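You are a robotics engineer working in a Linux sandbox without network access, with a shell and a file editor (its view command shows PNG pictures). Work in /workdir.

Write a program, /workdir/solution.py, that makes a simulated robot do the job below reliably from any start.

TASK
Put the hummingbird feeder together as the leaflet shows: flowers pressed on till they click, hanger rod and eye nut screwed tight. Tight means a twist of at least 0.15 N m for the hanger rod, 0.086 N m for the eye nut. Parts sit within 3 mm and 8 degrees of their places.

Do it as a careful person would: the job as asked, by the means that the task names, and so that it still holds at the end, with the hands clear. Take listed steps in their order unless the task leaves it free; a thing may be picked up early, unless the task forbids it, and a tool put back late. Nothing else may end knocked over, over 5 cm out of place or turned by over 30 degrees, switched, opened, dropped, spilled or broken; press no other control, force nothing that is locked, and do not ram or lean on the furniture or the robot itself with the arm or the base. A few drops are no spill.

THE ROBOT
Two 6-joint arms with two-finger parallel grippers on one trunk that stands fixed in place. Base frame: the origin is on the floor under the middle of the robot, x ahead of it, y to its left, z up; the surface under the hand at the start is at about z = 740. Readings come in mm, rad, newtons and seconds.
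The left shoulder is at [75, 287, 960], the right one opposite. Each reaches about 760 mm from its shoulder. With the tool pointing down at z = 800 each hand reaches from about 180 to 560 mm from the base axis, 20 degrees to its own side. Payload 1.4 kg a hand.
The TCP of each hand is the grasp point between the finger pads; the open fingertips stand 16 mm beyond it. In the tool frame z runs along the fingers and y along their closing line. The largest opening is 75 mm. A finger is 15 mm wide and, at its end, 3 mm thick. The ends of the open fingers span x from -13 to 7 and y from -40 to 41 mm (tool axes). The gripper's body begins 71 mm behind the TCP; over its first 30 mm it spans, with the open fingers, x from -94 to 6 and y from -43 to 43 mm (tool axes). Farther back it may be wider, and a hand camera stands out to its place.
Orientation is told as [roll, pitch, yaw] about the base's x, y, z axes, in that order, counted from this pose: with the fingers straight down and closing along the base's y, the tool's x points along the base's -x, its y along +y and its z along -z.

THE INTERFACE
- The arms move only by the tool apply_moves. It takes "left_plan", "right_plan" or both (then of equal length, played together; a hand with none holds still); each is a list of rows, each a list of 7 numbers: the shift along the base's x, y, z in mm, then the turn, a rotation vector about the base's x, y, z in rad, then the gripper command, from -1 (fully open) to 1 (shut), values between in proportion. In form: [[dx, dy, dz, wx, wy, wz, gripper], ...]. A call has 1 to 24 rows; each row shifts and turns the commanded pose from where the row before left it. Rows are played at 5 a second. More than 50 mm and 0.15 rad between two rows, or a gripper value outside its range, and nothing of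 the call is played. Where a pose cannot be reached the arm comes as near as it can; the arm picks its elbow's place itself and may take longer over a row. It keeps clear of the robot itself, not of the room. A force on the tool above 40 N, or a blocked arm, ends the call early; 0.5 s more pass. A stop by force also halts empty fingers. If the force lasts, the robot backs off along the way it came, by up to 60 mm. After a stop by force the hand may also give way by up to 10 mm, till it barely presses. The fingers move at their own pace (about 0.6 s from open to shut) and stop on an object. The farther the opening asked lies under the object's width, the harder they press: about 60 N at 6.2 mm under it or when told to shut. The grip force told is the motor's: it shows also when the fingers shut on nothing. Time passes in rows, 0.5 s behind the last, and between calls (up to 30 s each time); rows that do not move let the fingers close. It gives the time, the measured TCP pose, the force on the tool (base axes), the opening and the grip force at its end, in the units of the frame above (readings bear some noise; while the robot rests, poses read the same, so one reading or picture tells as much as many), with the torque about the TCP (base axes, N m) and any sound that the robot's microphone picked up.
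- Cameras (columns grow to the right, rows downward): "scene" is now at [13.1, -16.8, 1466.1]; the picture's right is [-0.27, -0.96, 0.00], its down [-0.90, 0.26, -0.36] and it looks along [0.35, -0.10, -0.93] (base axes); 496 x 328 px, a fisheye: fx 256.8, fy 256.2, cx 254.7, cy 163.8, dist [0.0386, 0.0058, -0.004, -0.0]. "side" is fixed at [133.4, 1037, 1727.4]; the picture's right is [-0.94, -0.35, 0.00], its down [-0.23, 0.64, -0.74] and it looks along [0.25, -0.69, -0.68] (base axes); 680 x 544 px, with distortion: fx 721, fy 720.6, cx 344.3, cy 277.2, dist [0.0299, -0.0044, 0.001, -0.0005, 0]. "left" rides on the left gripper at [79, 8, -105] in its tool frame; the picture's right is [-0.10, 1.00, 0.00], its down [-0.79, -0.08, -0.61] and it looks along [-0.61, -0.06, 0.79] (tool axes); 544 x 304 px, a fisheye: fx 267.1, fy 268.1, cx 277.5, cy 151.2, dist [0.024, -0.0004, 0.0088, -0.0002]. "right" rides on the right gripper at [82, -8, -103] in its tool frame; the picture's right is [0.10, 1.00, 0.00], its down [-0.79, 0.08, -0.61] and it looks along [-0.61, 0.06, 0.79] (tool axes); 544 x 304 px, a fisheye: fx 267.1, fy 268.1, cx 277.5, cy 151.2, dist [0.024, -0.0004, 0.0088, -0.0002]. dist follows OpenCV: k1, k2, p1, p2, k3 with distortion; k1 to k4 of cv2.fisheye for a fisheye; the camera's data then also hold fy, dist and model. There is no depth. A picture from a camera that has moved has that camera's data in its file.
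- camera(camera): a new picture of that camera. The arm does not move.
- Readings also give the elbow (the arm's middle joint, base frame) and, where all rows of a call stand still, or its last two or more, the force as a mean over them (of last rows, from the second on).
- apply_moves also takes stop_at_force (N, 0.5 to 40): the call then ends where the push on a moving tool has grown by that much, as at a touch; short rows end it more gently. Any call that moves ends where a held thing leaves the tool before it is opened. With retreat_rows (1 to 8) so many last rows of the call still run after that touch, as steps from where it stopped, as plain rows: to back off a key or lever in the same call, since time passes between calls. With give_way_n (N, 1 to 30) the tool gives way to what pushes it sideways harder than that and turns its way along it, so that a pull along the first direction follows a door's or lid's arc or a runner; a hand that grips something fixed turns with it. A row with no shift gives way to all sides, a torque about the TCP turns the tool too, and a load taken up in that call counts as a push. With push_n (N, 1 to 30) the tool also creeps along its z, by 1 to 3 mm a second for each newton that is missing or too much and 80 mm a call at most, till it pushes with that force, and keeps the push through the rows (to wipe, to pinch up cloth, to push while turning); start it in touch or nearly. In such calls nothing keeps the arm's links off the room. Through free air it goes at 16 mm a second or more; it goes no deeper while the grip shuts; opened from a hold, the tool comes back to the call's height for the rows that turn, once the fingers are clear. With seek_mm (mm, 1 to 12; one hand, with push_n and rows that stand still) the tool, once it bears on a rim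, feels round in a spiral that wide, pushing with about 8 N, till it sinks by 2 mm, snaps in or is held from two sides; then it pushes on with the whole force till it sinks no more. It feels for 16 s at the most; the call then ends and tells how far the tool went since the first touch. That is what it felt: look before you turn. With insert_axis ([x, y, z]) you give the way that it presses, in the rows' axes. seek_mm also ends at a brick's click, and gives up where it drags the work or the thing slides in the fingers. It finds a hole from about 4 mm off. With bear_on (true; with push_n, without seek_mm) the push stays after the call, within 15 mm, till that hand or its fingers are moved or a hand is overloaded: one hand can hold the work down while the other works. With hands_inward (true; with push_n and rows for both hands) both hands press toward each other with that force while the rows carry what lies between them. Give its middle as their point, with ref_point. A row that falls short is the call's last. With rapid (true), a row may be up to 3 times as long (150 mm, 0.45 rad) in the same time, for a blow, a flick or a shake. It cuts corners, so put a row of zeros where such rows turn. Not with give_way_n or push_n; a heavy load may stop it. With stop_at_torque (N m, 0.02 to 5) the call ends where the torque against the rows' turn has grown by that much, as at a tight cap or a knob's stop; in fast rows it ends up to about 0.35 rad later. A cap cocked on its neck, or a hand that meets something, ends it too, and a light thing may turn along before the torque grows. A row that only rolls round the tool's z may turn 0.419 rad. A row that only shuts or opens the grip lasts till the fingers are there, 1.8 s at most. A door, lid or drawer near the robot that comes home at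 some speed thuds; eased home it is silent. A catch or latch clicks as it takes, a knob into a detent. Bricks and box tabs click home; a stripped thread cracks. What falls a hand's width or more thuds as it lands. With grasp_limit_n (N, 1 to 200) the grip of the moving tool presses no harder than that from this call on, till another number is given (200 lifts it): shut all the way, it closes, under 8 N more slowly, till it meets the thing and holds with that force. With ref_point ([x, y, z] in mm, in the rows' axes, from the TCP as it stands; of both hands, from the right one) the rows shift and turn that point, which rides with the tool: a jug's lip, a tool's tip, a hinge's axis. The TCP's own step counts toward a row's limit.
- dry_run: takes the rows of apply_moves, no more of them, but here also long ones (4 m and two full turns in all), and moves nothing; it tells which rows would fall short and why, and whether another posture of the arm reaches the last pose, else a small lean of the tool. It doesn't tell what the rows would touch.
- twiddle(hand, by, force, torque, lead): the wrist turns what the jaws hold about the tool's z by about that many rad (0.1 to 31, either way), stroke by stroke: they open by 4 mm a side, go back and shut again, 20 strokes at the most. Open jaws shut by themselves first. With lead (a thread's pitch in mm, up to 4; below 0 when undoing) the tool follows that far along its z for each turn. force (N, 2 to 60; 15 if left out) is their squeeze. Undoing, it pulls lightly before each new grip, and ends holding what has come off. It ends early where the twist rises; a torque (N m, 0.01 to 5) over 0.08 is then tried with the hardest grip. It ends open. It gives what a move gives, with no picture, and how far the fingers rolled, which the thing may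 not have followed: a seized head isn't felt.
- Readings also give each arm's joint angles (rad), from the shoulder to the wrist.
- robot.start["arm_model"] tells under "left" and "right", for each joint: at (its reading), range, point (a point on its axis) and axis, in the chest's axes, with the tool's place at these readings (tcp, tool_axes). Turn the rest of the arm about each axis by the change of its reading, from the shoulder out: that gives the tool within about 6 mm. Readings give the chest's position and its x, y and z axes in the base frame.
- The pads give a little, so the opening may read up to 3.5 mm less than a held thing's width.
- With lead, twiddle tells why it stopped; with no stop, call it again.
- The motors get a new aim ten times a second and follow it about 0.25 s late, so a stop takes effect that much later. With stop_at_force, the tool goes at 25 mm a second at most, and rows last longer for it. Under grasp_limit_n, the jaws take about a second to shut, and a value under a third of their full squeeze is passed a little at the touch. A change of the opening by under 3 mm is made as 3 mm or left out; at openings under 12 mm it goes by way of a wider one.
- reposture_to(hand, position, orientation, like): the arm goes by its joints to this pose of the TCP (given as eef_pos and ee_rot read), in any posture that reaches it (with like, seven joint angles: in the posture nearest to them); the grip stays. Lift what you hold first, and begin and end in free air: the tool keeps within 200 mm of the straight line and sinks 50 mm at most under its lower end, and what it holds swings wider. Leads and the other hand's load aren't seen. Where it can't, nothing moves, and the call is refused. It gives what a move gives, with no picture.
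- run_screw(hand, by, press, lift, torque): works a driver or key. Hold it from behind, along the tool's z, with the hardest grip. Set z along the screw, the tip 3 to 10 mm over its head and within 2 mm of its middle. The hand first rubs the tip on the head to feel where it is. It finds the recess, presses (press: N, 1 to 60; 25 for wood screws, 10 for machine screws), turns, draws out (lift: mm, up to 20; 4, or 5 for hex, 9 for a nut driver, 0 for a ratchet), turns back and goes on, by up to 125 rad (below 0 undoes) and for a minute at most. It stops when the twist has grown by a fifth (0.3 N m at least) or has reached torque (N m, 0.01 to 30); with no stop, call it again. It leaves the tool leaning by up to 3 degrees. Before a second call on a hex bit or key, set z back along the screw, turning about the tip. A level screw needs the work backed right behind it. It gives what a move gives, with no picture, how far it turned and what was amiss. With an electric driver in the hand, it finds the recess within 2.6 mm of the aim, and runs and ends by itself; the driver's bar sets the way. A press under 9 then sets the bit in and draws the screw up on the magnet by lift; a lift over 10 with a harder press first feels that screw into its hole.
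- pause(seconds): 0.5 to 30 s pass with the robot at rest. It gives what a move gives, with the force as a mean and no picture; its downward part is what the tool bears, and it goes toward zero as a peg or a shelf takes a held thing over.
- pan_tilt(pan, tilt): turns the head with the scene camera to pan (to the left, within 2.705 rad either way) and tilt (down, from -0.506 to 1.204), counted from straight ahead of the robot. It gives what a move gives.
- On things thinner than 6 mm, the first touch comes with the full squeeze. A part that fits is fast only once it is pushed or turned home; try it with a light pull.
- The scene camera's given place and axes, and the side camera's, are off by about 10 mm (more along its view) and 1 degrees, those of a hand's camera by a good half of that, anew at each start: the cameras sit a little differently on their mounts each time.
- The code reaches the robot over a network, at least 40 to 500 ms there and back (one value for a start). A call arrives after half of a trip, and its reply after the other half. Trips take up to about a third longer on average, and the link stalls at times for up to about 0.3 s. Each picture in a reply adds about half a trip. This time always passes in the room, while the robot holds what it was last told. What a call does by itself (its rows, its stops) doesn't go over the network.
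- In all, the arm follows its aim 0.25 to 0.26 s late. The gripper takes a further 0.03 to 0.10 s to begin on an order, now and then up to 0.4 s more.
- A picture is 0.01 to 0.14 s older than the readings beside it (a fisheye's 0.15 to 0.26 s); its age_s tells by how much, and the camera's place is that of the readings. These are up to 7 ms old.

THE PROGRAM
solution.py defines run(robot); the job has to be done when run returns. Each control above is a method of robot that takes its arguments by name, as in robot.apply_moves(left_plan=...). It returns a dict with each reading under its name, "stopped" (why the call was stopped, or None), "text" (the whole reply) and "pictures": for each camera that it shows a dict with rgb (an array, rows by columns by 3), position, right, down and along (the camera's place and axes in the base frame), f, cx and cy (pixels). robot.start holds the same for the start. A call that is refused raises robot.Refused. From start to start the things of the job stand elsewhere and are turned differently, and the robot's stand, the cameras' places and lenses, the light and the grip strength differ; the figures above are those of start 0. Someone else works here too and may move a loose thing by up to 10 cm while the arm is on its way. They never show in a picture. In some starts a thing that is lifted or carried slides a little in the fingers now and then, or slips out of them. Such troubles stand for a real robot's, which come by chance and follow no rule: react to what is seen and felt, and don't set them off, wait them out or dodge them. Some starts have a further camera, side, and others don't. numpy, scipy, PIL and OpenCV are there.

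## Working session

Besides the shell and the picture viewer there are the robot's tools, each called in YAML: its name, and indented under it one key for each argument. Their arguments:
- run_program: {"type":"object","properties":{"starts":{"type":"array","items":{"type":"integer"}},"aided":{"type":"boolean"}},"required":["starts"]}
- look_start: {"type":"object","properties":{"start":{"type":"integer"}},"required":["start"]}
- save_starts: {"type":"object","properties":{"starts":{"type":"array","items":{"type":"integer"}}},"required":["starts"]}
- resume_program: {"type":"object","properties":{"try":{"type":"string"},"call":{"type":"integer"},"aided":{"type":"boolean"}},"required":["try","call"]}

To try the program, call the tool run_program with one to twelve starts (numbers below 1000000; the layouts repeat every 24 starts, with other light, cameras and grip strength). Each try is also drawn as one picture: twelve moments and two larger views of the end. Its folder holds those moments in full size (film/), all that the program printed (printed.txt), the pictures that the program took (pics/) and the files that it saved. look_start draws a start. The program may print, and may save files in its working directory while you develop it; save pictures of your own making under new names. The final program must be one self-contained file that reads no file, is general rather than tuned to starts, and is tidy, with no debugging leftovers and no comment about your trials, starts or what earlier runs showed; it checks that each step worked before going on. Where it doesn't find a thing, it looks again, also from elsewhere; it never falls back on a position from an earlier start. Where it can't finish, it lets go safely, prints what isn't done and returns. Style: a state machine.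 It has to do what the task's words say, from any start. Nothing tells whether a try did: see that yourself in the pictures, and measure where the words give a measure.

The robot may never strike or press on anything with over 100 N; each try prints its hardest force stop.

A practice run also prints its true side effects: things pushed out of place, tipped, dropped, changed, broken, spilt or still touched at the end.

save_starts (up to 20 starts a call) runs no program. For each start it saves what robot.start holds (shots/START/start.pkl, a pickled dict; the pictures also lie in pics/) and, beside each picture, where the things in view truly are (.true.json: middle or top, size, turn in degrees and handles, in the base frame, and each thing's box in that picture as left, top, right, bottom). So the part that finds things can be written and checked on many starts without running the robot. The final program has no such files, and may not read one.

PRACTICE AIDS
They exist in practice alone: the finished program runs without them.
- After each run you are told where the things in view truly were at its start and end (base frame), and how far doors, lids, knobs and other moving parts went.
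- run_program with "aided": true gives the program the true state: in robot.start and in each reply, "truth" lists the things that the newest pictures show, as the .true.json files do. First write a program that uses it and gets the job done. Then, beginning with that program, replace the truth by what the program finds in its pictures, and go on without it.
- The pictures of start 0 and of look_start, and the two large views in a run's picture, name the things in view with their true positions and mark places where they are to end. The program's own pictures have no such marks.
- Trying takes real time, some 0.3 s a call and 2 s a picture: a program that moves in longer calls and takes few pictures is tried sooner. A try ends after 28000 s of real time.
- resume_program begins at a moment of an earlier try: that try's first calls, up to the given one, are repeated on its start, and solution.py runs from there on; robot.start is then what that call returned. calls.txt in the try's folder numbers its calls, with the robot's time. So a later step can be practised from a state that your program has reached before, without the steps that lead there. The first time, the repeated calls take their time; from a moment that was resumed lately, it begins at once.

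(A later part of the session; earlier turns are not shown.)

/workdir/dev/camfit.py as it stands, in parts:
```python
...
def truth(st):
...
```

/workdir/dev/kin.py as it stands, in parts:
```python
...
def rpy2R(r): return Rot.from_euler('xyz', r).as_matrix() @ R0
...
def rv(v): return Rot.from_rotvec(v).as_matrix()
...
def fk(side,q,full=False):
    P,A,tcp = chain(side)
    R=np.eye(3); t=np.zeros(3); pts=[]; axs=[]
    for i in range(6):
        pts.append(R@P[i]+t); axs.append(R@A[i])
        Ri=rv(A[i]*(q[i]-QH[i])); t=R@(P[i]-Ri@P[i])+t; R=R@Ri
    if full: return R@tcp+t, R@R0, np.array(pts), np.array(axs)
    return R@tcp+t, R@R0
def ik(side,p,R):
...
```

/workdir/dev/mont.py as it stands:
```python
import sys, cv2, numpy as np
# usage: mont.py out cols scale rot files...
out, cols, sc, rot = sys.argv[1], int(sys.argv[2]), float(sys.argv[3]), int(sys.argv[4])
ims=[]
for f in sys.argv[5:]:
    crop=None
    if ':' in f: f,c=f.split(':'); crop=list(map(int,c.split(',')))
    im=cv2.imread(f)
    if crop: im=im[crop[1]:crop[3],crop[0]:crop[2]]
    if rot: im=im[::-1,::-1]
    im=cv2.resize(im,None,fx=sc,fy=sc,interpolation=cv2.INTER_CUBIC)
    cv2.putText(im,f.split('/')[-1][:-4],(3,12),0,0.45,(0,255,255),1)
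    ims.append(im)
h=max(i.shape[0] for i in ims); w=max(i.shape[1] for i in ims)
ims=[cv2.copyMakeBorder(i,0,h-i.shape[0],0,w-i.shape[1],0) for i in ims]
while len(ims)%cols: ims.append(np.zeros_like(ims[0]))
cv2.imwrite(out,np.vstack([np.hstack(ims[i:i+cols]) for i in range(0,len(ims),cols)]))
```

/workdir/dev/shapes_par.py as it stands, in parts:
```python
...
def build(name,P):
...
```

run_program:
  starts: [0]

```text
start 0: the program ran to its end; ended at 51 s after 43 calls; force stops 0; side effects: none; picture: runs/010_start0/film.png
truly, at the start (base frame, mm): nectar dish middle [528.0, -49.0, 776.0], turned -84.0 degrees; perch ring middle [460.0, 187.0, 750.0], turned -101.0 degrees; feeder cover middle [519.0, -503.0, 752.0], turned 17.0 degrees; rain guard middle [398.0, 409.0, 757.0], turned 158.0 degrees; ant moat middle [481.0, -171.0, 752.0], turned 84.0 degrees; feeding flower middle [400.0, -182.0, 749.0], turned 77.0 degrees; feeding flower middle [460.0, -284.0, 749.0], turned 69.0 degrees; feeding flower middle [537.0, -340.0, 749.0], turned -39.0 degrees; feeding flower middle [379.0, -302.0, 749.0], turned 66.0 degrees; feeding flower middle [697.0, -261.0, 749.0], turned 22.0 degrees; hanger rod middle [659.0, 346.0, 797.0], turned -86.0 degrees; eye nut middle [539.0, 400.0, 748.0], turned 129.0 degrees
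truly, at the end (base frame, mm): nectar dish middle [528.0, -49.0, 776.0], turned -84.0 degrees; perch ring middle [460.0, 187.0, 750.0], turned -101.0 degrees; feeder cover middle [519.0, -503.0, 752.0], turned 17.0 degrees; rain guard middle [398.0, 409.0, 757.0], turned 158.0 degrees; ant moat middle [481.0, -171.0, 752.0], turned 84.0 degrees; feeding flower middle [400.0, -182.0, 749.0], turned 77.0 degrees; feeding flower middle [460.0, -284.0, 749.0], turned 69.0 degrees; feeding flower middle [537.0, -340.0, 749.0], turned -39.0 degrees; feeding flower middle [379.0, -302.0, 749.0], turned 66.0 degrees; feeding flower middle [697.0, -261.0, 749.0], turned 22.0 degrees; hanger rod middle [659.0, 346.0, 797.0], turned -86.0 degrees; eye nut middle [539.0, 400.0, 748.0], turned 129.0 degrees; drilled block middle [661.0, 316.0, 746.0], turned -86.0 degrees
left cmd [300.  50. 900.] [ 0.   0.  -0.7] got [299.7, 48.2, 905.0] [-0.009, -0.009, -0.677] [0.5, 0.0, 0.9] 0.0 None
left cmd [300.  50. 775.] [ 0.   0.  -0.7] got [300.0, 47.9, 780.5] [-0.009, -0.007, -0.684] [0.7, 0.1, 1.0] 0.0 None
every row is in reach
t: 25.8
left_eef_pos: [303.2, 45.2, 755.3]
left_ee_rot: [-0.009, -0.014, -0.686]
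left_force: [-1.1, -0.9, 3.3]
left_moment: [-0.04, -0.09, -0.02]
left_gripper_width: 0.0
left_gripper_force: 45.0
left_joint angles: [0.792, 0.733, 0.0, 1.763, 0.63, 1.562, 0.105]
left_elbow: [197.9, 160.1, 1156.0]
right_eef_pos: [246.2, -478.1, 1008.6]
right_ee_rot: [0.002, 0.012, -0.011]
right_force: [0.2, 0.5, -0.1]
right_moment: [-0.03, 0.02, 0.01]
right_gripper_width: 75.0
right_gripper_force: 0.0
right_joint angles: [-0.656, 0.086, 0.0, 1.623, 1.442, 1.576, -0.646]
right_elbow: [93.9, -325.9, 1222.9]
left jo
t: 39.9
left_eef_pos: [306.0, 42.9, 752.7]
left_ee_rot: [-0.009, -0.014, -0.686]
left_force: [-2.1, 3.7, 20.0]
left_mean force: [-2.13, 2.74, 13.87]
left_moment: [-0.02, -0.08, -0.01]
left_gripper_width: 0.0
left_gripper_force: 44.6
left_joint angles: [0.791, 0.752, 0.0, 1.742, 0.634, 1.564, 0.105]
left_elbow: [201.0, 157.0, 1153.0]
right_eef_pos: [246.2, -478.1, 1008.6]
right_ee_rot: [0.002, 0.012, -0.011]
right_force: [-0.4, 0.0, -0.6]
right_mean force: [0.07, -0.01, 0.02]
right_moment: [-0.02, 0.0, 0.0]
right_gripper_width: 75.0
right_gripper_force: 0.0
right_joint angles: [-0.656, 0.086, 0
```

```bash
cd /workdir/dev; cat > press.py <<'E'
import pickle,sys
from kin import *
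np.set_printoptions(precision=1,suppress=True,linewidth=190)
L=pickle.load(open(sys.argv[1],'rb')); s='left'
def qq(r):
    q=np.array(r[s+'_joint angles'])[[0,1,3,4,5,6]]; p,R,P,A=fk(s,q,True)
    J=np.vstack([np.cross(A,p-P).T/0.05,A.T/3e-4,np.eye(6)/3e-4])
    e=np.r_[(r[s+'_eef_pos']-p)/0.05,Rot.from_matrix(rpy2R(r[s+'_ee_rot'])@R.T).as_rotvec()/3e-4,np.zeros(6)]
    return q+np.linalg.lstsq(J,e,rcond=None)[0]
p=np.array(L[0][2][s+'_eef_pos'],float); R=rpy2R(L[0][2][s+'_ee_rot'])
for n,kw,r in L[1:]:
    if n!='apply_moves': continue
    for row in kw['left_plan']: p=p+row[:3]; R=rv(row[3:6])@R
    q=qq(r); pp,_,P,A=fk(s,q,True); tau=np.cross(A,pp-P)@r[s+'_force']/1e3+A@r[s+'_moment']
    print(f"{r['t']:.1f}",round(p[2]),pp,(ik(s,p,R)-q)*1e3,np.array(r[s+'_force']),np.array2string(tau,precision=2),{k:v for k,v in kw.items() if k!='left_plan'} or '',r['stopped'] or '')
for n,kw,r in L[1:]:
    if len(kw)>1: print([k for k in r if not k.startswith(('left','right'))], r['text'].split('head pan')[-1])
E
python press.py ../runs/010_start0/log.pkl
```

```text
1.8 900 [299.7  48.2 905. ] [  1.9   9.5   7.6  -7.5   7.3 -21.1] [0.5 0.  0.9] [-0.16 -0.26 -0.23  0.01  0.01  0.02]  
3.4 775 [300.1  47.9 780.5] [  1.4  14.2   2.8  -9.3   7.7 -14.4] [0.7 0.1 1. ] [-0.25 -0.38 -0.31 -0.04  0.05  0.03]  
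4.6 771 [301.8  46.3 779. ] [  1.4  21.    4.6  -7.6   7.1 -14.4] [-0.7 -0.2  2.2] [ 0.18 -0.61 -0.17  0.23 -0.15  0.08]  
5.7 767 [302.5  45.4 775.2] [  1.1  20.    7.8  -7.9   7.1 -14.6] [-0.2 -0.8  1.6] [ 0.21 -0.57 -0.39  0.   -0.18  0.06]  
6.9 763 [302.7  45.1 771.2] [  1.   18.1  11.  -10.4   7.2 -14.6] [0.4 0.  1.1] [-0.16 -0.39 -0.26  0.    0.01  0.05]  
8.1 759 [303.1  45.1 767.4] [  1.5  18.5  11.5 -10.9   7.  -12.3] [0.1 0.2 0.6] [-0.13 -0.14 -0.03  0.08 -0.04  0.05]  
9.2 755 [302.9  45.5 763.7] [  1.6  20.9   8.5 -10.1   7.  -12.3] [-0.5  0.3  1.6] [ 0.01 -0.42 -0.03  0.2  -0.08  0.05]  
10.4 751 [303.1  45.1 759.8] [  1.4  20.4  10.3 -11.    7.  -12.4] [ 0.5 -0.2  1.7] [-0.15 -0.61 -0.42 -0.   -0.05  0.07]  
11.5 747 [302.9  45.5 755.7] [  1.6  22.1   6.6  -8.7   7.  -12.3] [0.1 0.5 1.5] [-0.16 -0.42 -0.1   0.15 -0.02 -0.01]  
12.7 743 [303.2  45.1 754.7] [  1.3  29.5   8.5 -16.7   6.7 -11.4] [-0.5  1.5  5. ] [-0.25 -1.43 -0.27  0.47  0.07 -0.03]  
13.8 739 [303.2  45.1 754.4] [  1.4  39.2   9.2 -26.6   6.8 -10.9] [-1.9  0.8  7.3] [ 0.26 -2.05 -0.39  0.73 -0.17  0.06]  
15.0 735 [303.1  45.  754.1] [  1.1  48.4  10.7 -37.8   6.9 -11. ] [-1.5  0.9  8.5] [ 0.11 -2.47 -0.63  0.74 -0.13  0.06]  
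16.2 731 [303.   45.3 753.8] [  1.3  57.9  11.4 -49.1   7.  -10.9] [-2.8  2.6 11.9] [ 0.04 -3.23 -0.37  1.32 -0.15  0.04]  
17.3 727 [303.   45.3 753.5] [  1.3  65.9  14.5 -62.4   7.1 -10.9] [-2.3  3.3 13.4] [-0.26 -3.73 -0.58  1.38 -0.01 -0.  ]  
18.5 723 [303.   45.2 753.3] [  1.3  74.6  17.4 -75.7   7.1 -10.9] [-2.4  2.5 15.1] [-0.06 -4.38 -1.02  1.36 -0.09  0.05]  
19.6 719 [303.1  45.1 753. ] [  1.4  81.4  22.9 -91.5   7.3 -10.9] [-2.   2.2 18.4] [-0.1  -5.56 -1.7   1.4  -0.12  0.06]  
20.8 715 [303.1  45.1 752.8] [   1.3   90.2   25.1 -104.5    7.4  -10.9] [-2.4  2.4 19.8] [-0.01 -5.98 -1.78  1.53 -0.14  0.03]  
22.0 711 [303.1  45.  752.6] [   1.    97.9   29.3 -119.6    6.7  -11.1] [-2.   2.5 22.3] [-0.16 -6.86 -2.24  1.6  -0.08  0.04]  
23.6 775 [299.4  49.5 768.7] [  2.2 -22.2   7.4   5.    6.4 -10.5] [ 1.1 -2.  -0.9] [ 0.14 -0.15 -0.75 -0.6  -0.11  0.1 ]  
25.8 715 [303.1  45.3 755.4] [   2.2  100.6   19.5 -104.6    8.1  -11.5] [-1.1 -0.9  3.3] [ 0.52 -1.16 -0.55  0.07 -0.22  0.04] {'stop_at_force': 5} stopped in row 8 (left hand): the force on the tool changed by as much as was asked; the commanded pose now lies on the row's line, as far along as the tool got
26.7 715 [303.1  45.3 755.4] [   2.4  100.6   19.5 -104.6    8.6  -11.4] [-0.2 -0.5  3.1] [ 0.18 -1.16 -0.66 -0.02 -0.04  0.01]  
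27.8 715 [303.1  45.3 755.4] [   2.4  100.6   19.5 -104.6    8.6  -11.4] [ 0.2 -0.4  3. ] [ 0.05 -1.2  -0.75 -0.1  -0.01  0.01]  
28.8 715 [303.1  45.3 755.4] [   2.4  100.6   19.5 -104.6    8.6  -11.4] [-0.2  0.1  2.9] [ 0.02 -0.98 -0.42  0.11 -0.    0.01]  
29.8 719 [303.   45.7 755.7] [  2.8  90.1  19.9 -96.2   8.3 -11.2] [ 0.1 -0.8  1.4] [ 0.16 -0.67 -0.54 -0.17 -0.02  0.03]  
30.7 723 [302.4  45.7 756.2] [  1.5  80.7  19.7 -88.1   8.3 -10.8] [ 0.6 -0.9  0. ] [ 0.08 -0.26 -0.47 -0.3   0.01  0.  ]  
31.7 727 [299.1  49.  757.3] [  1.6  70.7  19.6 -97.4   8.3 -10.7] [ 1.3 -0.2 -2.7] [-0.26  0.61 -0.07 -0.43  0.15 -0.05]  
32.6 731 [298.6  50.  761.2] [   2.6   69.6   20.  -100.4    8.4  -11.2] [ 1.1 -0.8 -1.2] [-0.11  0.1  -0.37 -0.4   0.04  0.03]  
33.6 735 [297.7  50.9 764.3] [   2.6   67.    19.6 -101.3    8.8  -11.3] [-0.7  0.9 -2.3] [-0.06  0.93  0.75  0.12  0.05  0.01]  
34.6 739 [297.6  50.8 767.1] [  2.3  62.5  21.5 -99.7   8.6 -10.9] [-0.5  0.6 -2.1] [-0.09  0.78  0.58  0.04  0.    0.06]  
36.9 679 [305.8  43.  755.4] [   2.9  202.5   10.8 -185.9    8.   -11.1] [-0.1 -0.2  1.8] [ 0.07 -0.64 -0.34  0.03 -0.01  0.01] {'stop_at_force': 3} stopped in row 9 (left hand): the force on the tool changed by as much as was asked; the commanded pose now lies on the row's line, as far along as the tool got
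39.9 679 [306.   42.9 752.8] [   2.8  185.2   28.1 -198.9    7.2  -11.2] [-2.1  3.7 20. ] [-0.36 -5.93 -1.54  1.72  0.11 -0.07] {'push_n': 20} 
40.9 679 [306.   42.9 752.8] [   2.8  185.2   28.1 -198.9    7.2  -11.2] [-3.2  3.4 21.2] [-0.03 -6.27 -1.55  1.86 -0.08  0.  ]  
41.8 679 [306.   42.9 752.8] [   2.8  185.2   28.1 -198.9    7.2  -11.2] [-3.6  4.1 20.5] [-0.1  -5.85 -1.11  2.04 -0.05 -0.01]  
42.8 679 [306.   42.9 752.8] [   2.8  185.2   28.1 -198.9    7.2  -11.2] [-3.3  4.1 19.9] [-0.19 -5.68 -1.08  1.98  0.   -0.01]  
43.7 685 [306.3  43.  753.2] [   3.6  168.9   31.3 -184.9    7.1  -11.8] [ 0.1  0.9 19.2] [-0.24 -6.4  -2.83  0.84  0.03 -0.04]  
44.7 691 [306.1  42.7 753.6] [   2.5  152.3   34.7 -171.5    7.3  -11.3] [-0.8  0.1 16.5] [ 0.2  -5.5  -2.41  0.72 -0.13  0.  ]  
45.7 697 [306.3  42.8 754. ] [   3.2  136.1   36.9 -157.     7.1  -10.9] [-0.2 -0.4 13.1] [ 0.15 -4.45 -2.13  0.47 -0.11  0.02]  
46.6 703 [306.1  42.5 754.4] [   2.2  119.8   39.6 -143.7    7.1  -11.5] [ 0.3 -1.6 10.5] [ 0.34 -3.88 -2.26  0.02 -0.13  0.03]  
47.6 709 [306.   42.4 754.9] [   2.1  104.3   41.1 -129.5    8.1  -11.5] [ 2.5 -2.3  7. ] [-0.05 -3.01 -2.42 -0.5   0.01 -0.02]  
48.5 715 [305.9  42.4 755.3] [   2.4   90.8   38.  -110.5    8.9  -11.3] [ 2.3 -3.1  3.7] [ 0.17 -2.   -2.08 -0.75 -0.07  0.04]  
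49.5 721 [306.1  42.7 755.8] [  3.2  75.8  38.2 -95.8   8.9 -10.9] [ 1.9 -1.4  1.7] [-0.14 -1.04 -1.19 -0.49  0.13 -0.01]  
50.6 727 [305.9  43.  756.2] [  3.5  60.7  38.  -81.6   8.8 -10.7] [ 1.8 -3.1 -0.9] [ 0.27 -0.43 -1.27 -0.9  -0.14  0.08]  
['stopped', 'text', 't', 'chest position', 'chest axes', 'head pan, tilt', 'stopped in row 8 (left hand)', 'pictures'] , tilt: [-0.278, 1.201]
stopped in row 8 (left hand): the force on the tool changed by as much as was asked; the commanded pose now lies on the row's line, as far along as the tool got
['stopped', 'text', 't', 'chest position', 'chest axes', 'head pan, tilt', 'stopped in row 9 (left hand)', 'pictures'] , tilt: [-0.278, 1.201]
stopped in row 9 (left hand): the force on the tool changed by as much as was asked; the commanded pose now lies on the row's line, as far along as the tool got
['stopped', 'text', 't', 'chest position', 'chest axes', 'head pan, tilt', 'pictures'] , tilt: [-0.278, 1.201]
```

```bash
cd /workdir
rm -f /tmp/m.png; python dev/mont.py /tmp/m.png 3 1.0 0 $(for s in 1 2 4 5 7 9 11 13 15 17 19 21; do ls shots/$s/pics/*scene.png; done); grep -l leaflet shots/*/pics/*.true.json | wc -l
```

```text
0
```

View /tmp/m.png

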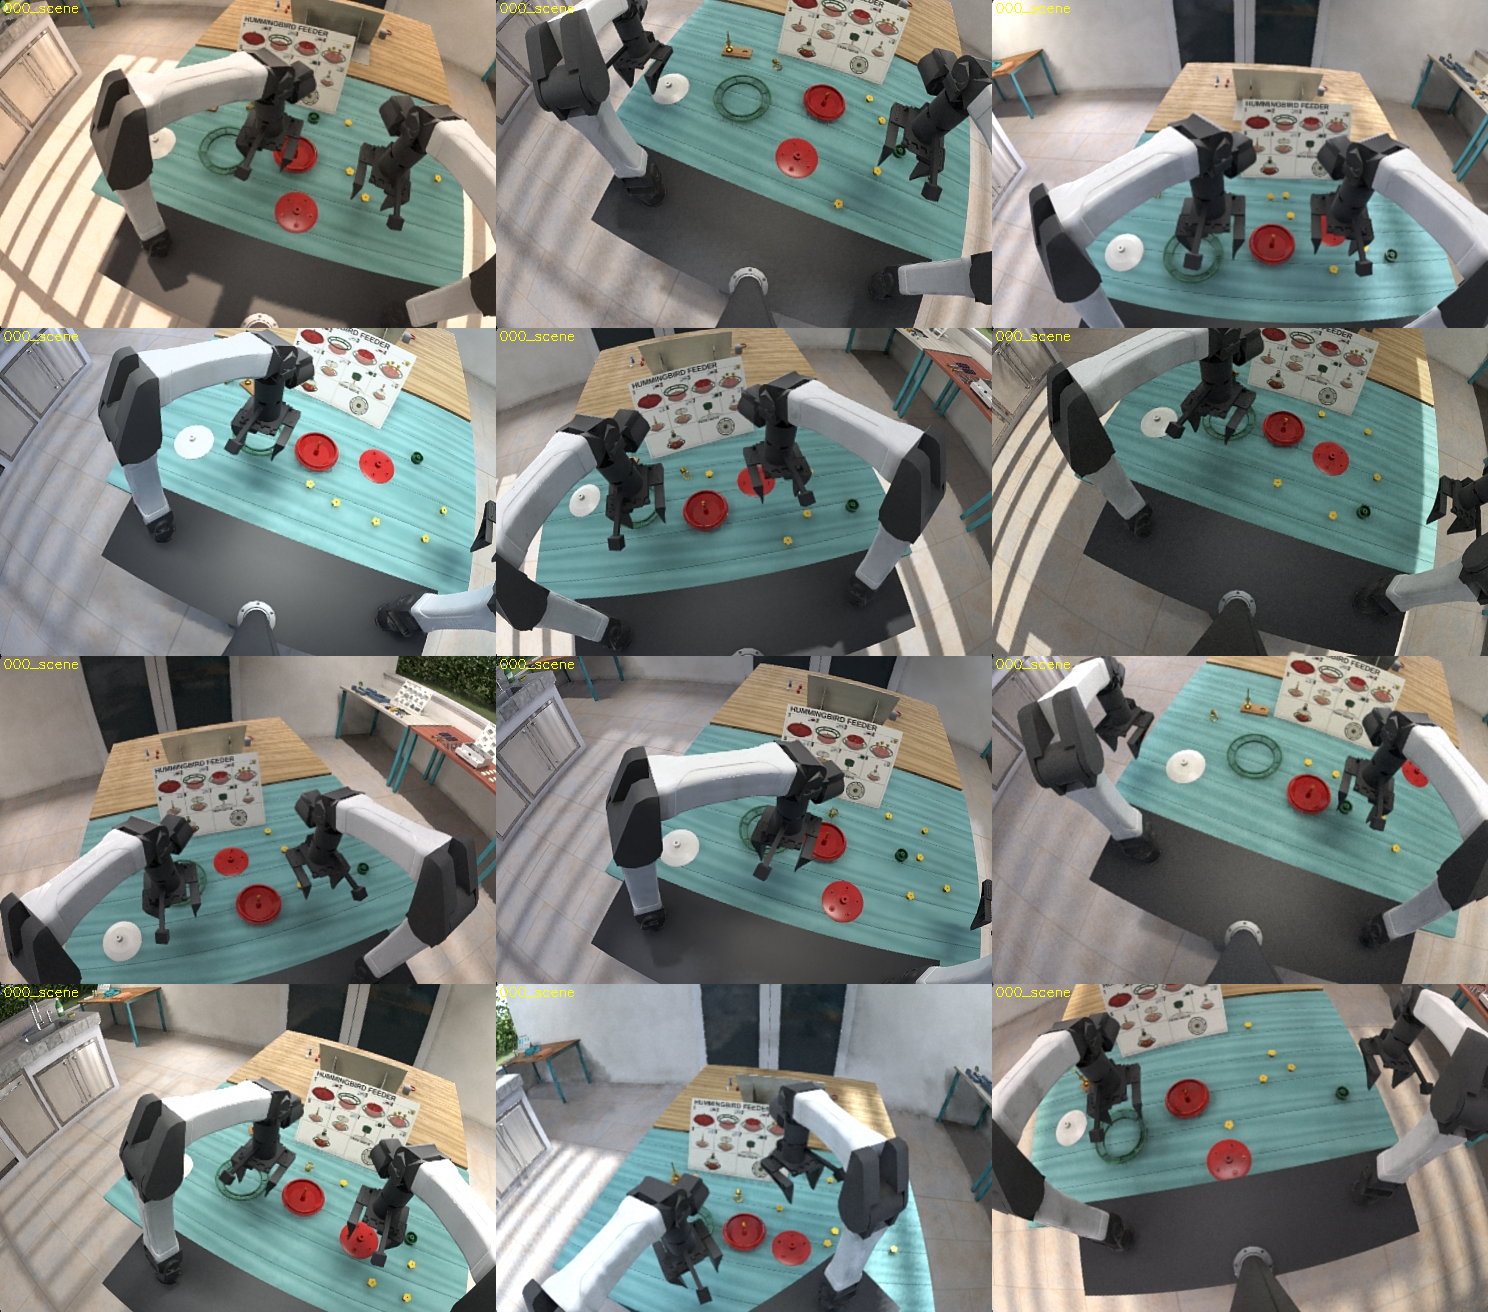

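```bash
cd /workdir/dev; cat > lay.py <<'E'
from camfit import *
for st in range(24):
    w=truth(st); o=[]
    for n,T in w:
        p=act(T,[0,0,7.6]); d=min(np.hypot(p[0]-60,p[1]-300),np.hypot(p[0]-60,p[1]+300))
        if d>590 or n=='dish' or (d<200): o.append(f"{n}({p[0]:.0f},{p[1]:.0f}):{d:.0f}")
    print(st,len(w),*o)
E
python lay.py; ls ../shots/4/pics
```

```text
0 12 flower(697,-261):638 rod(659,346):601 dish(528,-49):531
1 12 moat(665,32):662 flower(686,-97):658 dish(487,58):491
2 12 nut(673,197):622 flower(657,-170):611 rod(659,377):604 dish(561,-19):574
3 12 moat(660,-163):615 nut(662,59):648 flower(659,-296):599 flower(678,-49):667 rod(652,367):596 dish(435,-14):472
4 12 flower(619,-37):618 flower(629,-92):606 dish(426,-44):447
5 12 nut(677,422):629 rod(699,340):640 dish(488,7):519
6 12 flower(669,-134):631 rod(729,409):678 dish(596,98):573
7 12 rod(702,373):646 dish(420,45):441
8 12 nut(579,3):598 dish(316,41):364
9 12 nut(743,295):683 flower(655,-258):596 flower(660,-72):642 rod(698,384):644 dish(539,44):543
10 12 moat(641,72):624 rod(764,403):711 dish(420,99):412
11 12 nut(764,230):708 flower(705,-264):646 rod(691,295):631 dish(404,-135):382
12 12 moat(660,-126):625 nut(702,324):642 rod(620,503):596 dish(452,81):449
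13 12 flower(650,-438):606 flower(666,-281):606 dish(479,-59):483
14 12 flower(633,-60):621 flower(635,-131):599 rod(634,509):611 dish(515,120):489
15 12 nut(651,397):599 cover(708,-436):662 rod(725,281):665 dish(428,-42):449
16 12 nut(727,489):693 dish(589,186):541
17 12 flower(620,0):635 rod(708,414):658 dish(494,109):474
18 12 moat(773,-252):715 flower(699,-391):645 rod(697,402):645 dish(503,57):505
19 12 rod(772,-153):727 dish(418,-261):360
20 12 flower(646,-153):604 rod(644,415):595 dish(573,-4):592
21 12 nut(659,312):599 flower(762,-144):719 rod(638,499):611 dish(470,110):452
22 12 flower(247,-368):199 rod(680,212):626 dish(481,-128):455
23 12 nut(690,548):677 flower(647,-118):615 rod(714,427):666 dish(349,83):361
000_left.json
000_left.png
000_left.true.json
000_right.json
000_right.png
000_right.true.json
000_scene.json
000_scene.png
000_scene.true.json
000_side.json
000_side.png
000_side.true.json
```

```bash
mkdir -p /workdir/src; cd /workdir
cat > src/p1_geometry.py <<'E'
"""Put the hummingbird feeder together.

A Kalman filter learns the arms' true geometry and the parts' poses from the outlines seen by the cameras.
A state machine then takes the parts in the leaflet's order, fits each one and checks it by sight and feel.
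Lengths are in mm, angles in rad, poses are 4 x 4 matrices.
"""
import itertools
import math

import cv2
import numpy as np

PI = math.pi
TABLE_Z = 740.0
UP = np.array([0.0, 0.0, 1.0])
SIDES = {"left": 1, "right": -1}


# ---------------------------------------------------------------- rigid motions

def norm(v):
    return float(np.linalg.norm(v))


def unit(v):
    v = np.asarray(v, float)
    return v / np.maximum(np.linalg.norm(v, axis=-1, keepdims=True), 1e-12)


def wrap(angle, period=2 * PI):
    return (angle + period / 2) % period - period / 2


def skew(v):
    return np.array([[0.0, -v[2], v[1]], [v[2], 0.0, -v[0]], [-v[1], v[0], 0.0]])


def rotation(vector):
    return cv2.Rodrigues(np.array(vector, float))[0]


def rotvec(R):
    v = np.array([R[2, 1] - R[1, 2], R[0, 2] - R[2, 0], R[1, 0] - R[0, 1]]) / 2
    sine, cosine = norm(v), (np.trace(R) - 1) / 2
    if sine < 1e-6:
        return v if cosine > 0 else PI * unit((R + np.eye(3))[np.argmax(np.diag(R))])
    return v * math.atan2(sine, cosine) / sine


def rot_x(a):
    return rotation([a, 0, 0])


def rot_y(a):
    return rotation([0, a, 0])


def rot_z(a):
    return rotation([0, 0, a])


def turn_onto(a, b):
    """The smallest rotation that takes direction a to direction b."""
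    axis = np.cross(a, b)
    angle = math.atan2(norm(axis), np.dot(a, b))
    return rotation((unit(axis) if norm(axis) > 1e-9 else unit(np.cross(a, [0.6, 0.8, 0]))) * angle)


def pose(R=None, t=(0, 0, 0)):
    T = np.eye(4)
    if R is not None:
        T[:3, :3] = R
    T[:3, 3] = t
    return T


def inv(T):
    return pose(T[:3, :3].T, -T[:3, :3].T @ T[:3, 3])


def act(T, points):
    return np.asarray(points, float) @ T[:3, :3].T + T[:3, 3]


def shifted(T, by):
    return pose(T[:3, :3], T[:3, 3] + by)


def nudged(T, step):
    """T shifted by step[:3] and turned by step[3:] about its own origin."""
    return pose(rotation(step[3:]) @ T[:3, :3], T[:3, 3] + step[:3])


def difference(A, B):
    """The step that nudges B onto A."""
    return np.r_[A[:3, 3] - B[:3, 3], rotvec(A[:3, :3] @ B[:3, :3].T)]


def lever(offset):
    """Carries a small step over to a point that lies at this offset."""
    M = np.eye(6)
    M[:3, 3:] = -skew(offset)
    return M


def both(R):
    return np.kron(np.eye(2), R)


def lean(T):
    """The angle between a pose's z axis and the vertical."""
    return math.acos(min(1.0, max(-1.0, T[2, 2])))


def azimuth(v):
    return math.atan2(v[1], v[0])


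def circle(radius, count, z=0.0):
    a = np.arange(count) * 2 * PI / count
    return np.c_[radius * np.cos(a), radius * np.sin(a), np.full(count, z)]


# ---------------------------------------------------------------- arm kinematics

DOWN = np.diag([-1.0, 1.0, -1.0])
Q_HOME = np.array([0, 0, PI / 2, PI / 2, PI / 2, 0])
Q_LOW = np.array([-2.583, -1.535, 0.26, -1.535, 0.035, -2.059])
Q_HIGH = np.array([3.019, 2.059, 3.054, 1.535, 3.106, 2.059])
JOINT_POINTS = np.array([[60, 0, 919], [80, 0, 960], [80, 0, 1224], [325, 0, 1284], [325, 0, 1210], [325, 0, 1174.7]])


def arm_base(side):
    return np.array([60.0, 300.0 * SIDES[side], 919.0])


def forward(side, q):
    """The tool's pose, and its step for a small turn of each joint."""
    s = SIDES[side]
    axes = np.array([[0, 0, -s], [0, 1, 0], [0, 1, 0], [0, 1, 0], [s, 0, 0], [0, 0, s]], float)
    points = JOINT_POINTS + [0, 300 * s, 0]
    T = np.eye(4)
    for j in range(6):
        R = rotation(axes[j] * (q[j] - Q_HOME[j]))
        joint = pose(R, points[j] - R @ points[j])
        points[j], axes[j] = act(T, points[j]), T[:3, :3] @ axes[j]
        T = T @ joint
    T = T @ pose(DOWN, [281, 300 * s, 1043.7])
    return T, np.vstack([np.cross(axes, T[:3, 3] - points).T, axes.T])


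def inverse(side, T):
    """Joint angles for one pose or a stack of poses; NaN where the arm is too short."""
    s = SIDES[side]
    R = T[..., :3, :3]
    wrist = T[..., :3, 3] - 44 * R[..., 0] - 166.3 * R[..., 2] - [60, 300 * s, 960]
    swing = np.arctan2(wrist[..., 1], wrist[..., 0])
    cos, sin = np.cos(swing)[..., None], np.sin(swing)[..., None]
    ahead, across = cos * R[..., 0, :] + sin * R[..., 1, :], cos * R[..., 1, :] - sin * R[..., 0, :]
    pitch = np.arctan2(-ahead[..., 2], -R[..., 2, 2])
    sway = np.arcsin(np.clip(across[..., 2], -1, 1))
    roll = np.arctan2(-across[..., 0], across[..., 1])
    out = np.hypot(wrist[..., 0], wrist[..., 1]) - 20 + 74 * np.sin(pitch)
    up = wrist[..., 2] + 74 * np.cos(pitch)
    span, upper, fore = np.hypot(out, up), 264.0, math.hypot(245, 60)
    with np.errstate(invalid="ignore"):
        shoulder = np.arctan2(out, up) - np.arccos((upper ** 2 + span ** 2 - fore ** 2) / (2 * upper * span))
        elbow = np.arccos((span ** 2 - upper ** 2 - fore ** 2) / (2 * upper * fore)) - math.atan2(245, 60)
    return np.stack([-s * swing, shoulder, PI / 2 + elbow, PI / 2 + pitch - shoulder - elbow,
                     PI / 2 + s * sway, s * roll], -1)


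def slack(q):
    """How far the joints are from their limits; negative where they are out of reach."""
    return np.nan_to_num(np.minimum(q - Q_LOW, Q_HIGH - q), nan=-1.0).min(-1)


def stance(side, swing, radius, height, tilt=0.0, sway=0.0, roll=0.0):
    """Joint angles for a tool pose given round the arm's base; swing counts toward the other arm."""
    s = SIDES[side]
    R = rot_z(-s * swing)
    place = arm_base(side) * [1, 1, 0] + R @ [radius, 0, height]
    return inverse(side, pose(R @ rot_y(-tilt) @ rot_x(s * sway) @ rot_z(s * roll) @ DOWN, place))


def joints_read(side, reading):
    """The joint readings, refined with the more finely told tool pose."""
    q = np.array(reading[side + "_joint angles"])[[0, 1, 3, 4, 5, 6]]
    roll, pitch, yaw = reading[side + "_ee_rot"]
    told = pose(rot_z(yaw) @ rot_y(pitch) @ rot_x(roll) @ DOWN, reading[side + "_eef_pos"])
    T, J = forward(side, q)
    weight = 1 / np.array([0.05] * 3 + [3e-4] * 3)
    A = np.vstack([J * weight[:, None], np.eye(6) / 3e-4])
    return q + np.linalg.lstsq(A, np.r_[difference(told, T) * weight, np.zeros(6)], rcond=None)[0]
E
cat > /tmp/t.py <<'E'
import sys; sys.path[:0]=['/workdir/src','/workdir/dev']
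from p1_geometry import *
import kin
rng=np.random.default_rng(0)
for s in SIDES:
    for k in range(3):
        q=np.array([.3,.4,1.4,1,1.5,.2])+rng.normal(0,.3,6); T,J=forward(s,q); p,R=kin.fk(s,q)
        d=rng.normal(0,1e-5,6)
        print(abs(T-pose(R,p)).max(),abs(inverse(s,T)-q).max(),abs(difference(forward(s,q+d)[0],T)-J@d).max())
print(stance('left',-1.15,250,1000),stance('right',-1.15,250,1000),slack(stance('left',0,900,900)),inverse('left',np.stack([T,T])).shape)
E
python /tmp/t.py
```

```text
3.410605131648481e-13 1.1102230246251565e-15 6.725239755324061e-08
2.2737367544323206e-13 4.440892098500626e-16 6.406223583229655e-08
2.2737367544323206e-13 5.551115123125783e-16 2.938762726006558e-08
5.684341886080802e-14 4.440892098500626e-16 1.8573815900677776e-08
2.8421709430404007e-13 4.440892098500626e-16 5.00624107260296e-08
1.1368683772161603e-13 4.440892098500626e-16 9.829762731084282e-08
[-1.15        0.08476213  1.65777327  1.39905726  1.57079633 -0.        ] [-1.15        0.08476213  1.65777327  1.39905726  1.57079633  0.        ] -1.0 (2, 6)
```

```bash
cd /workdir; df -h . | tail -1; ls runs/007_start0/pics | head -8; head -5 runs/007_start0/calls.txt
cat > dev/devlog.py <<'E'


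# DEV-ONLY: call log
import pickle, time, traceback
class Logged:
    def __init__(s, robot):
        s._r = robot; s.start = robot.start; s.Refused = robot.Refused; s.log = [('start', {}, s.slim(robot.start))]; s.notes = []
    def slim(s, r):
        r = dict(r); r['pictures'] = {k: {a: b for a, b in p.items() if a != 'rgb'} for k, p in r.get('pictures', {}).items()}
        return r
    def __getattr__(s, n):
        f = getattr(s._r, n)
        def g(**kw):
            r = f(**kw); s.log.append((n, kw, s.slim(r))); return r
        return g
    def save(s):
        pickle.dump(s.log, open('log.pkl', 'wb'))
E
cat src/p1_geometry.py dev/devlog.py > solution.py; cat >> solution.py <<'E'
def run(robot):
    robot=Logged(robot)
    try: go(robot)
    finally: robot.save()
def go(robot):
    cmd={s:joints_read(s,robot.start) for s in SIDES}; grip={s:-1 for s in SIDES}
    def move(s,q,g=-1):
        n=1
        while True:
            Ts=[forward(s,cmd[s]+(q-cmd[s])*k/n)[0] for k in range(n+1)]; D=[difference(b,a) for a,b in zip(Ts,Ts[1:])]
            if max(max(norm(d[:3])/48,norm(d[3:])/0.148) for d in D)<1: break
            n+=1
        rows=[[*d,g] for d in D]+[[0]*6+[g]]*2; cmd[s]=q
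        for i in range(0,len(rows),24): r=robot.apply_moves(**{s+'_plan':rows[i:i+24]})
        if r['stopped']: print(r['stopped'])
    for s in SIDES:
        q=stance(s,-1.15,250,1000); T=forward(s,q)[0]; M=T[:3,:3]@DOWN
        r=robot.reposture_to(hand=s,position=list(T[:3,3]),orientation=[0,0,azimuth(M[:,0])],like=list(np.insert(q,2,0))); cmd[s]=q
        robot.camera(camera=s); move(s,q,0.5); robot.camera(camera=s); move(s,q)
    for pan in (0.4,-0.4):
        robot.pan_tilt(pan=pan,tilt=1.0); robot.camera(camera='scene')
    for s in SIDES:
        for a in ((-0.35,250,950,0,0,-0.5),(0.15,380,930,0.15,0.3,0.4),(0.75,280,950,0,-0.2,-0.3),(0.65,420,900,0,0.1,0.5)):
            move(s,stance(s,*a)); robot.camera(camera=s)
        move(s,stance(s,0.4,300,1000)); move(s,stance(s,-1.15,250,1000))
    robot.pan_tilt(pan=0,tilt=0.9)
E
```

```text
/dev/vda        252G  1.9G   80G   3% /
000_left.json
000_left.png
000_right.json
000_right.png
000_scene.json
000_scene.png
000_side.json
000_side.png
1 2.4 s apply_moves
2 3.7 s apply_moves
3 5.0 s pan_tilt
4 5.0 s camera
5 6.8 s apply_moves
```

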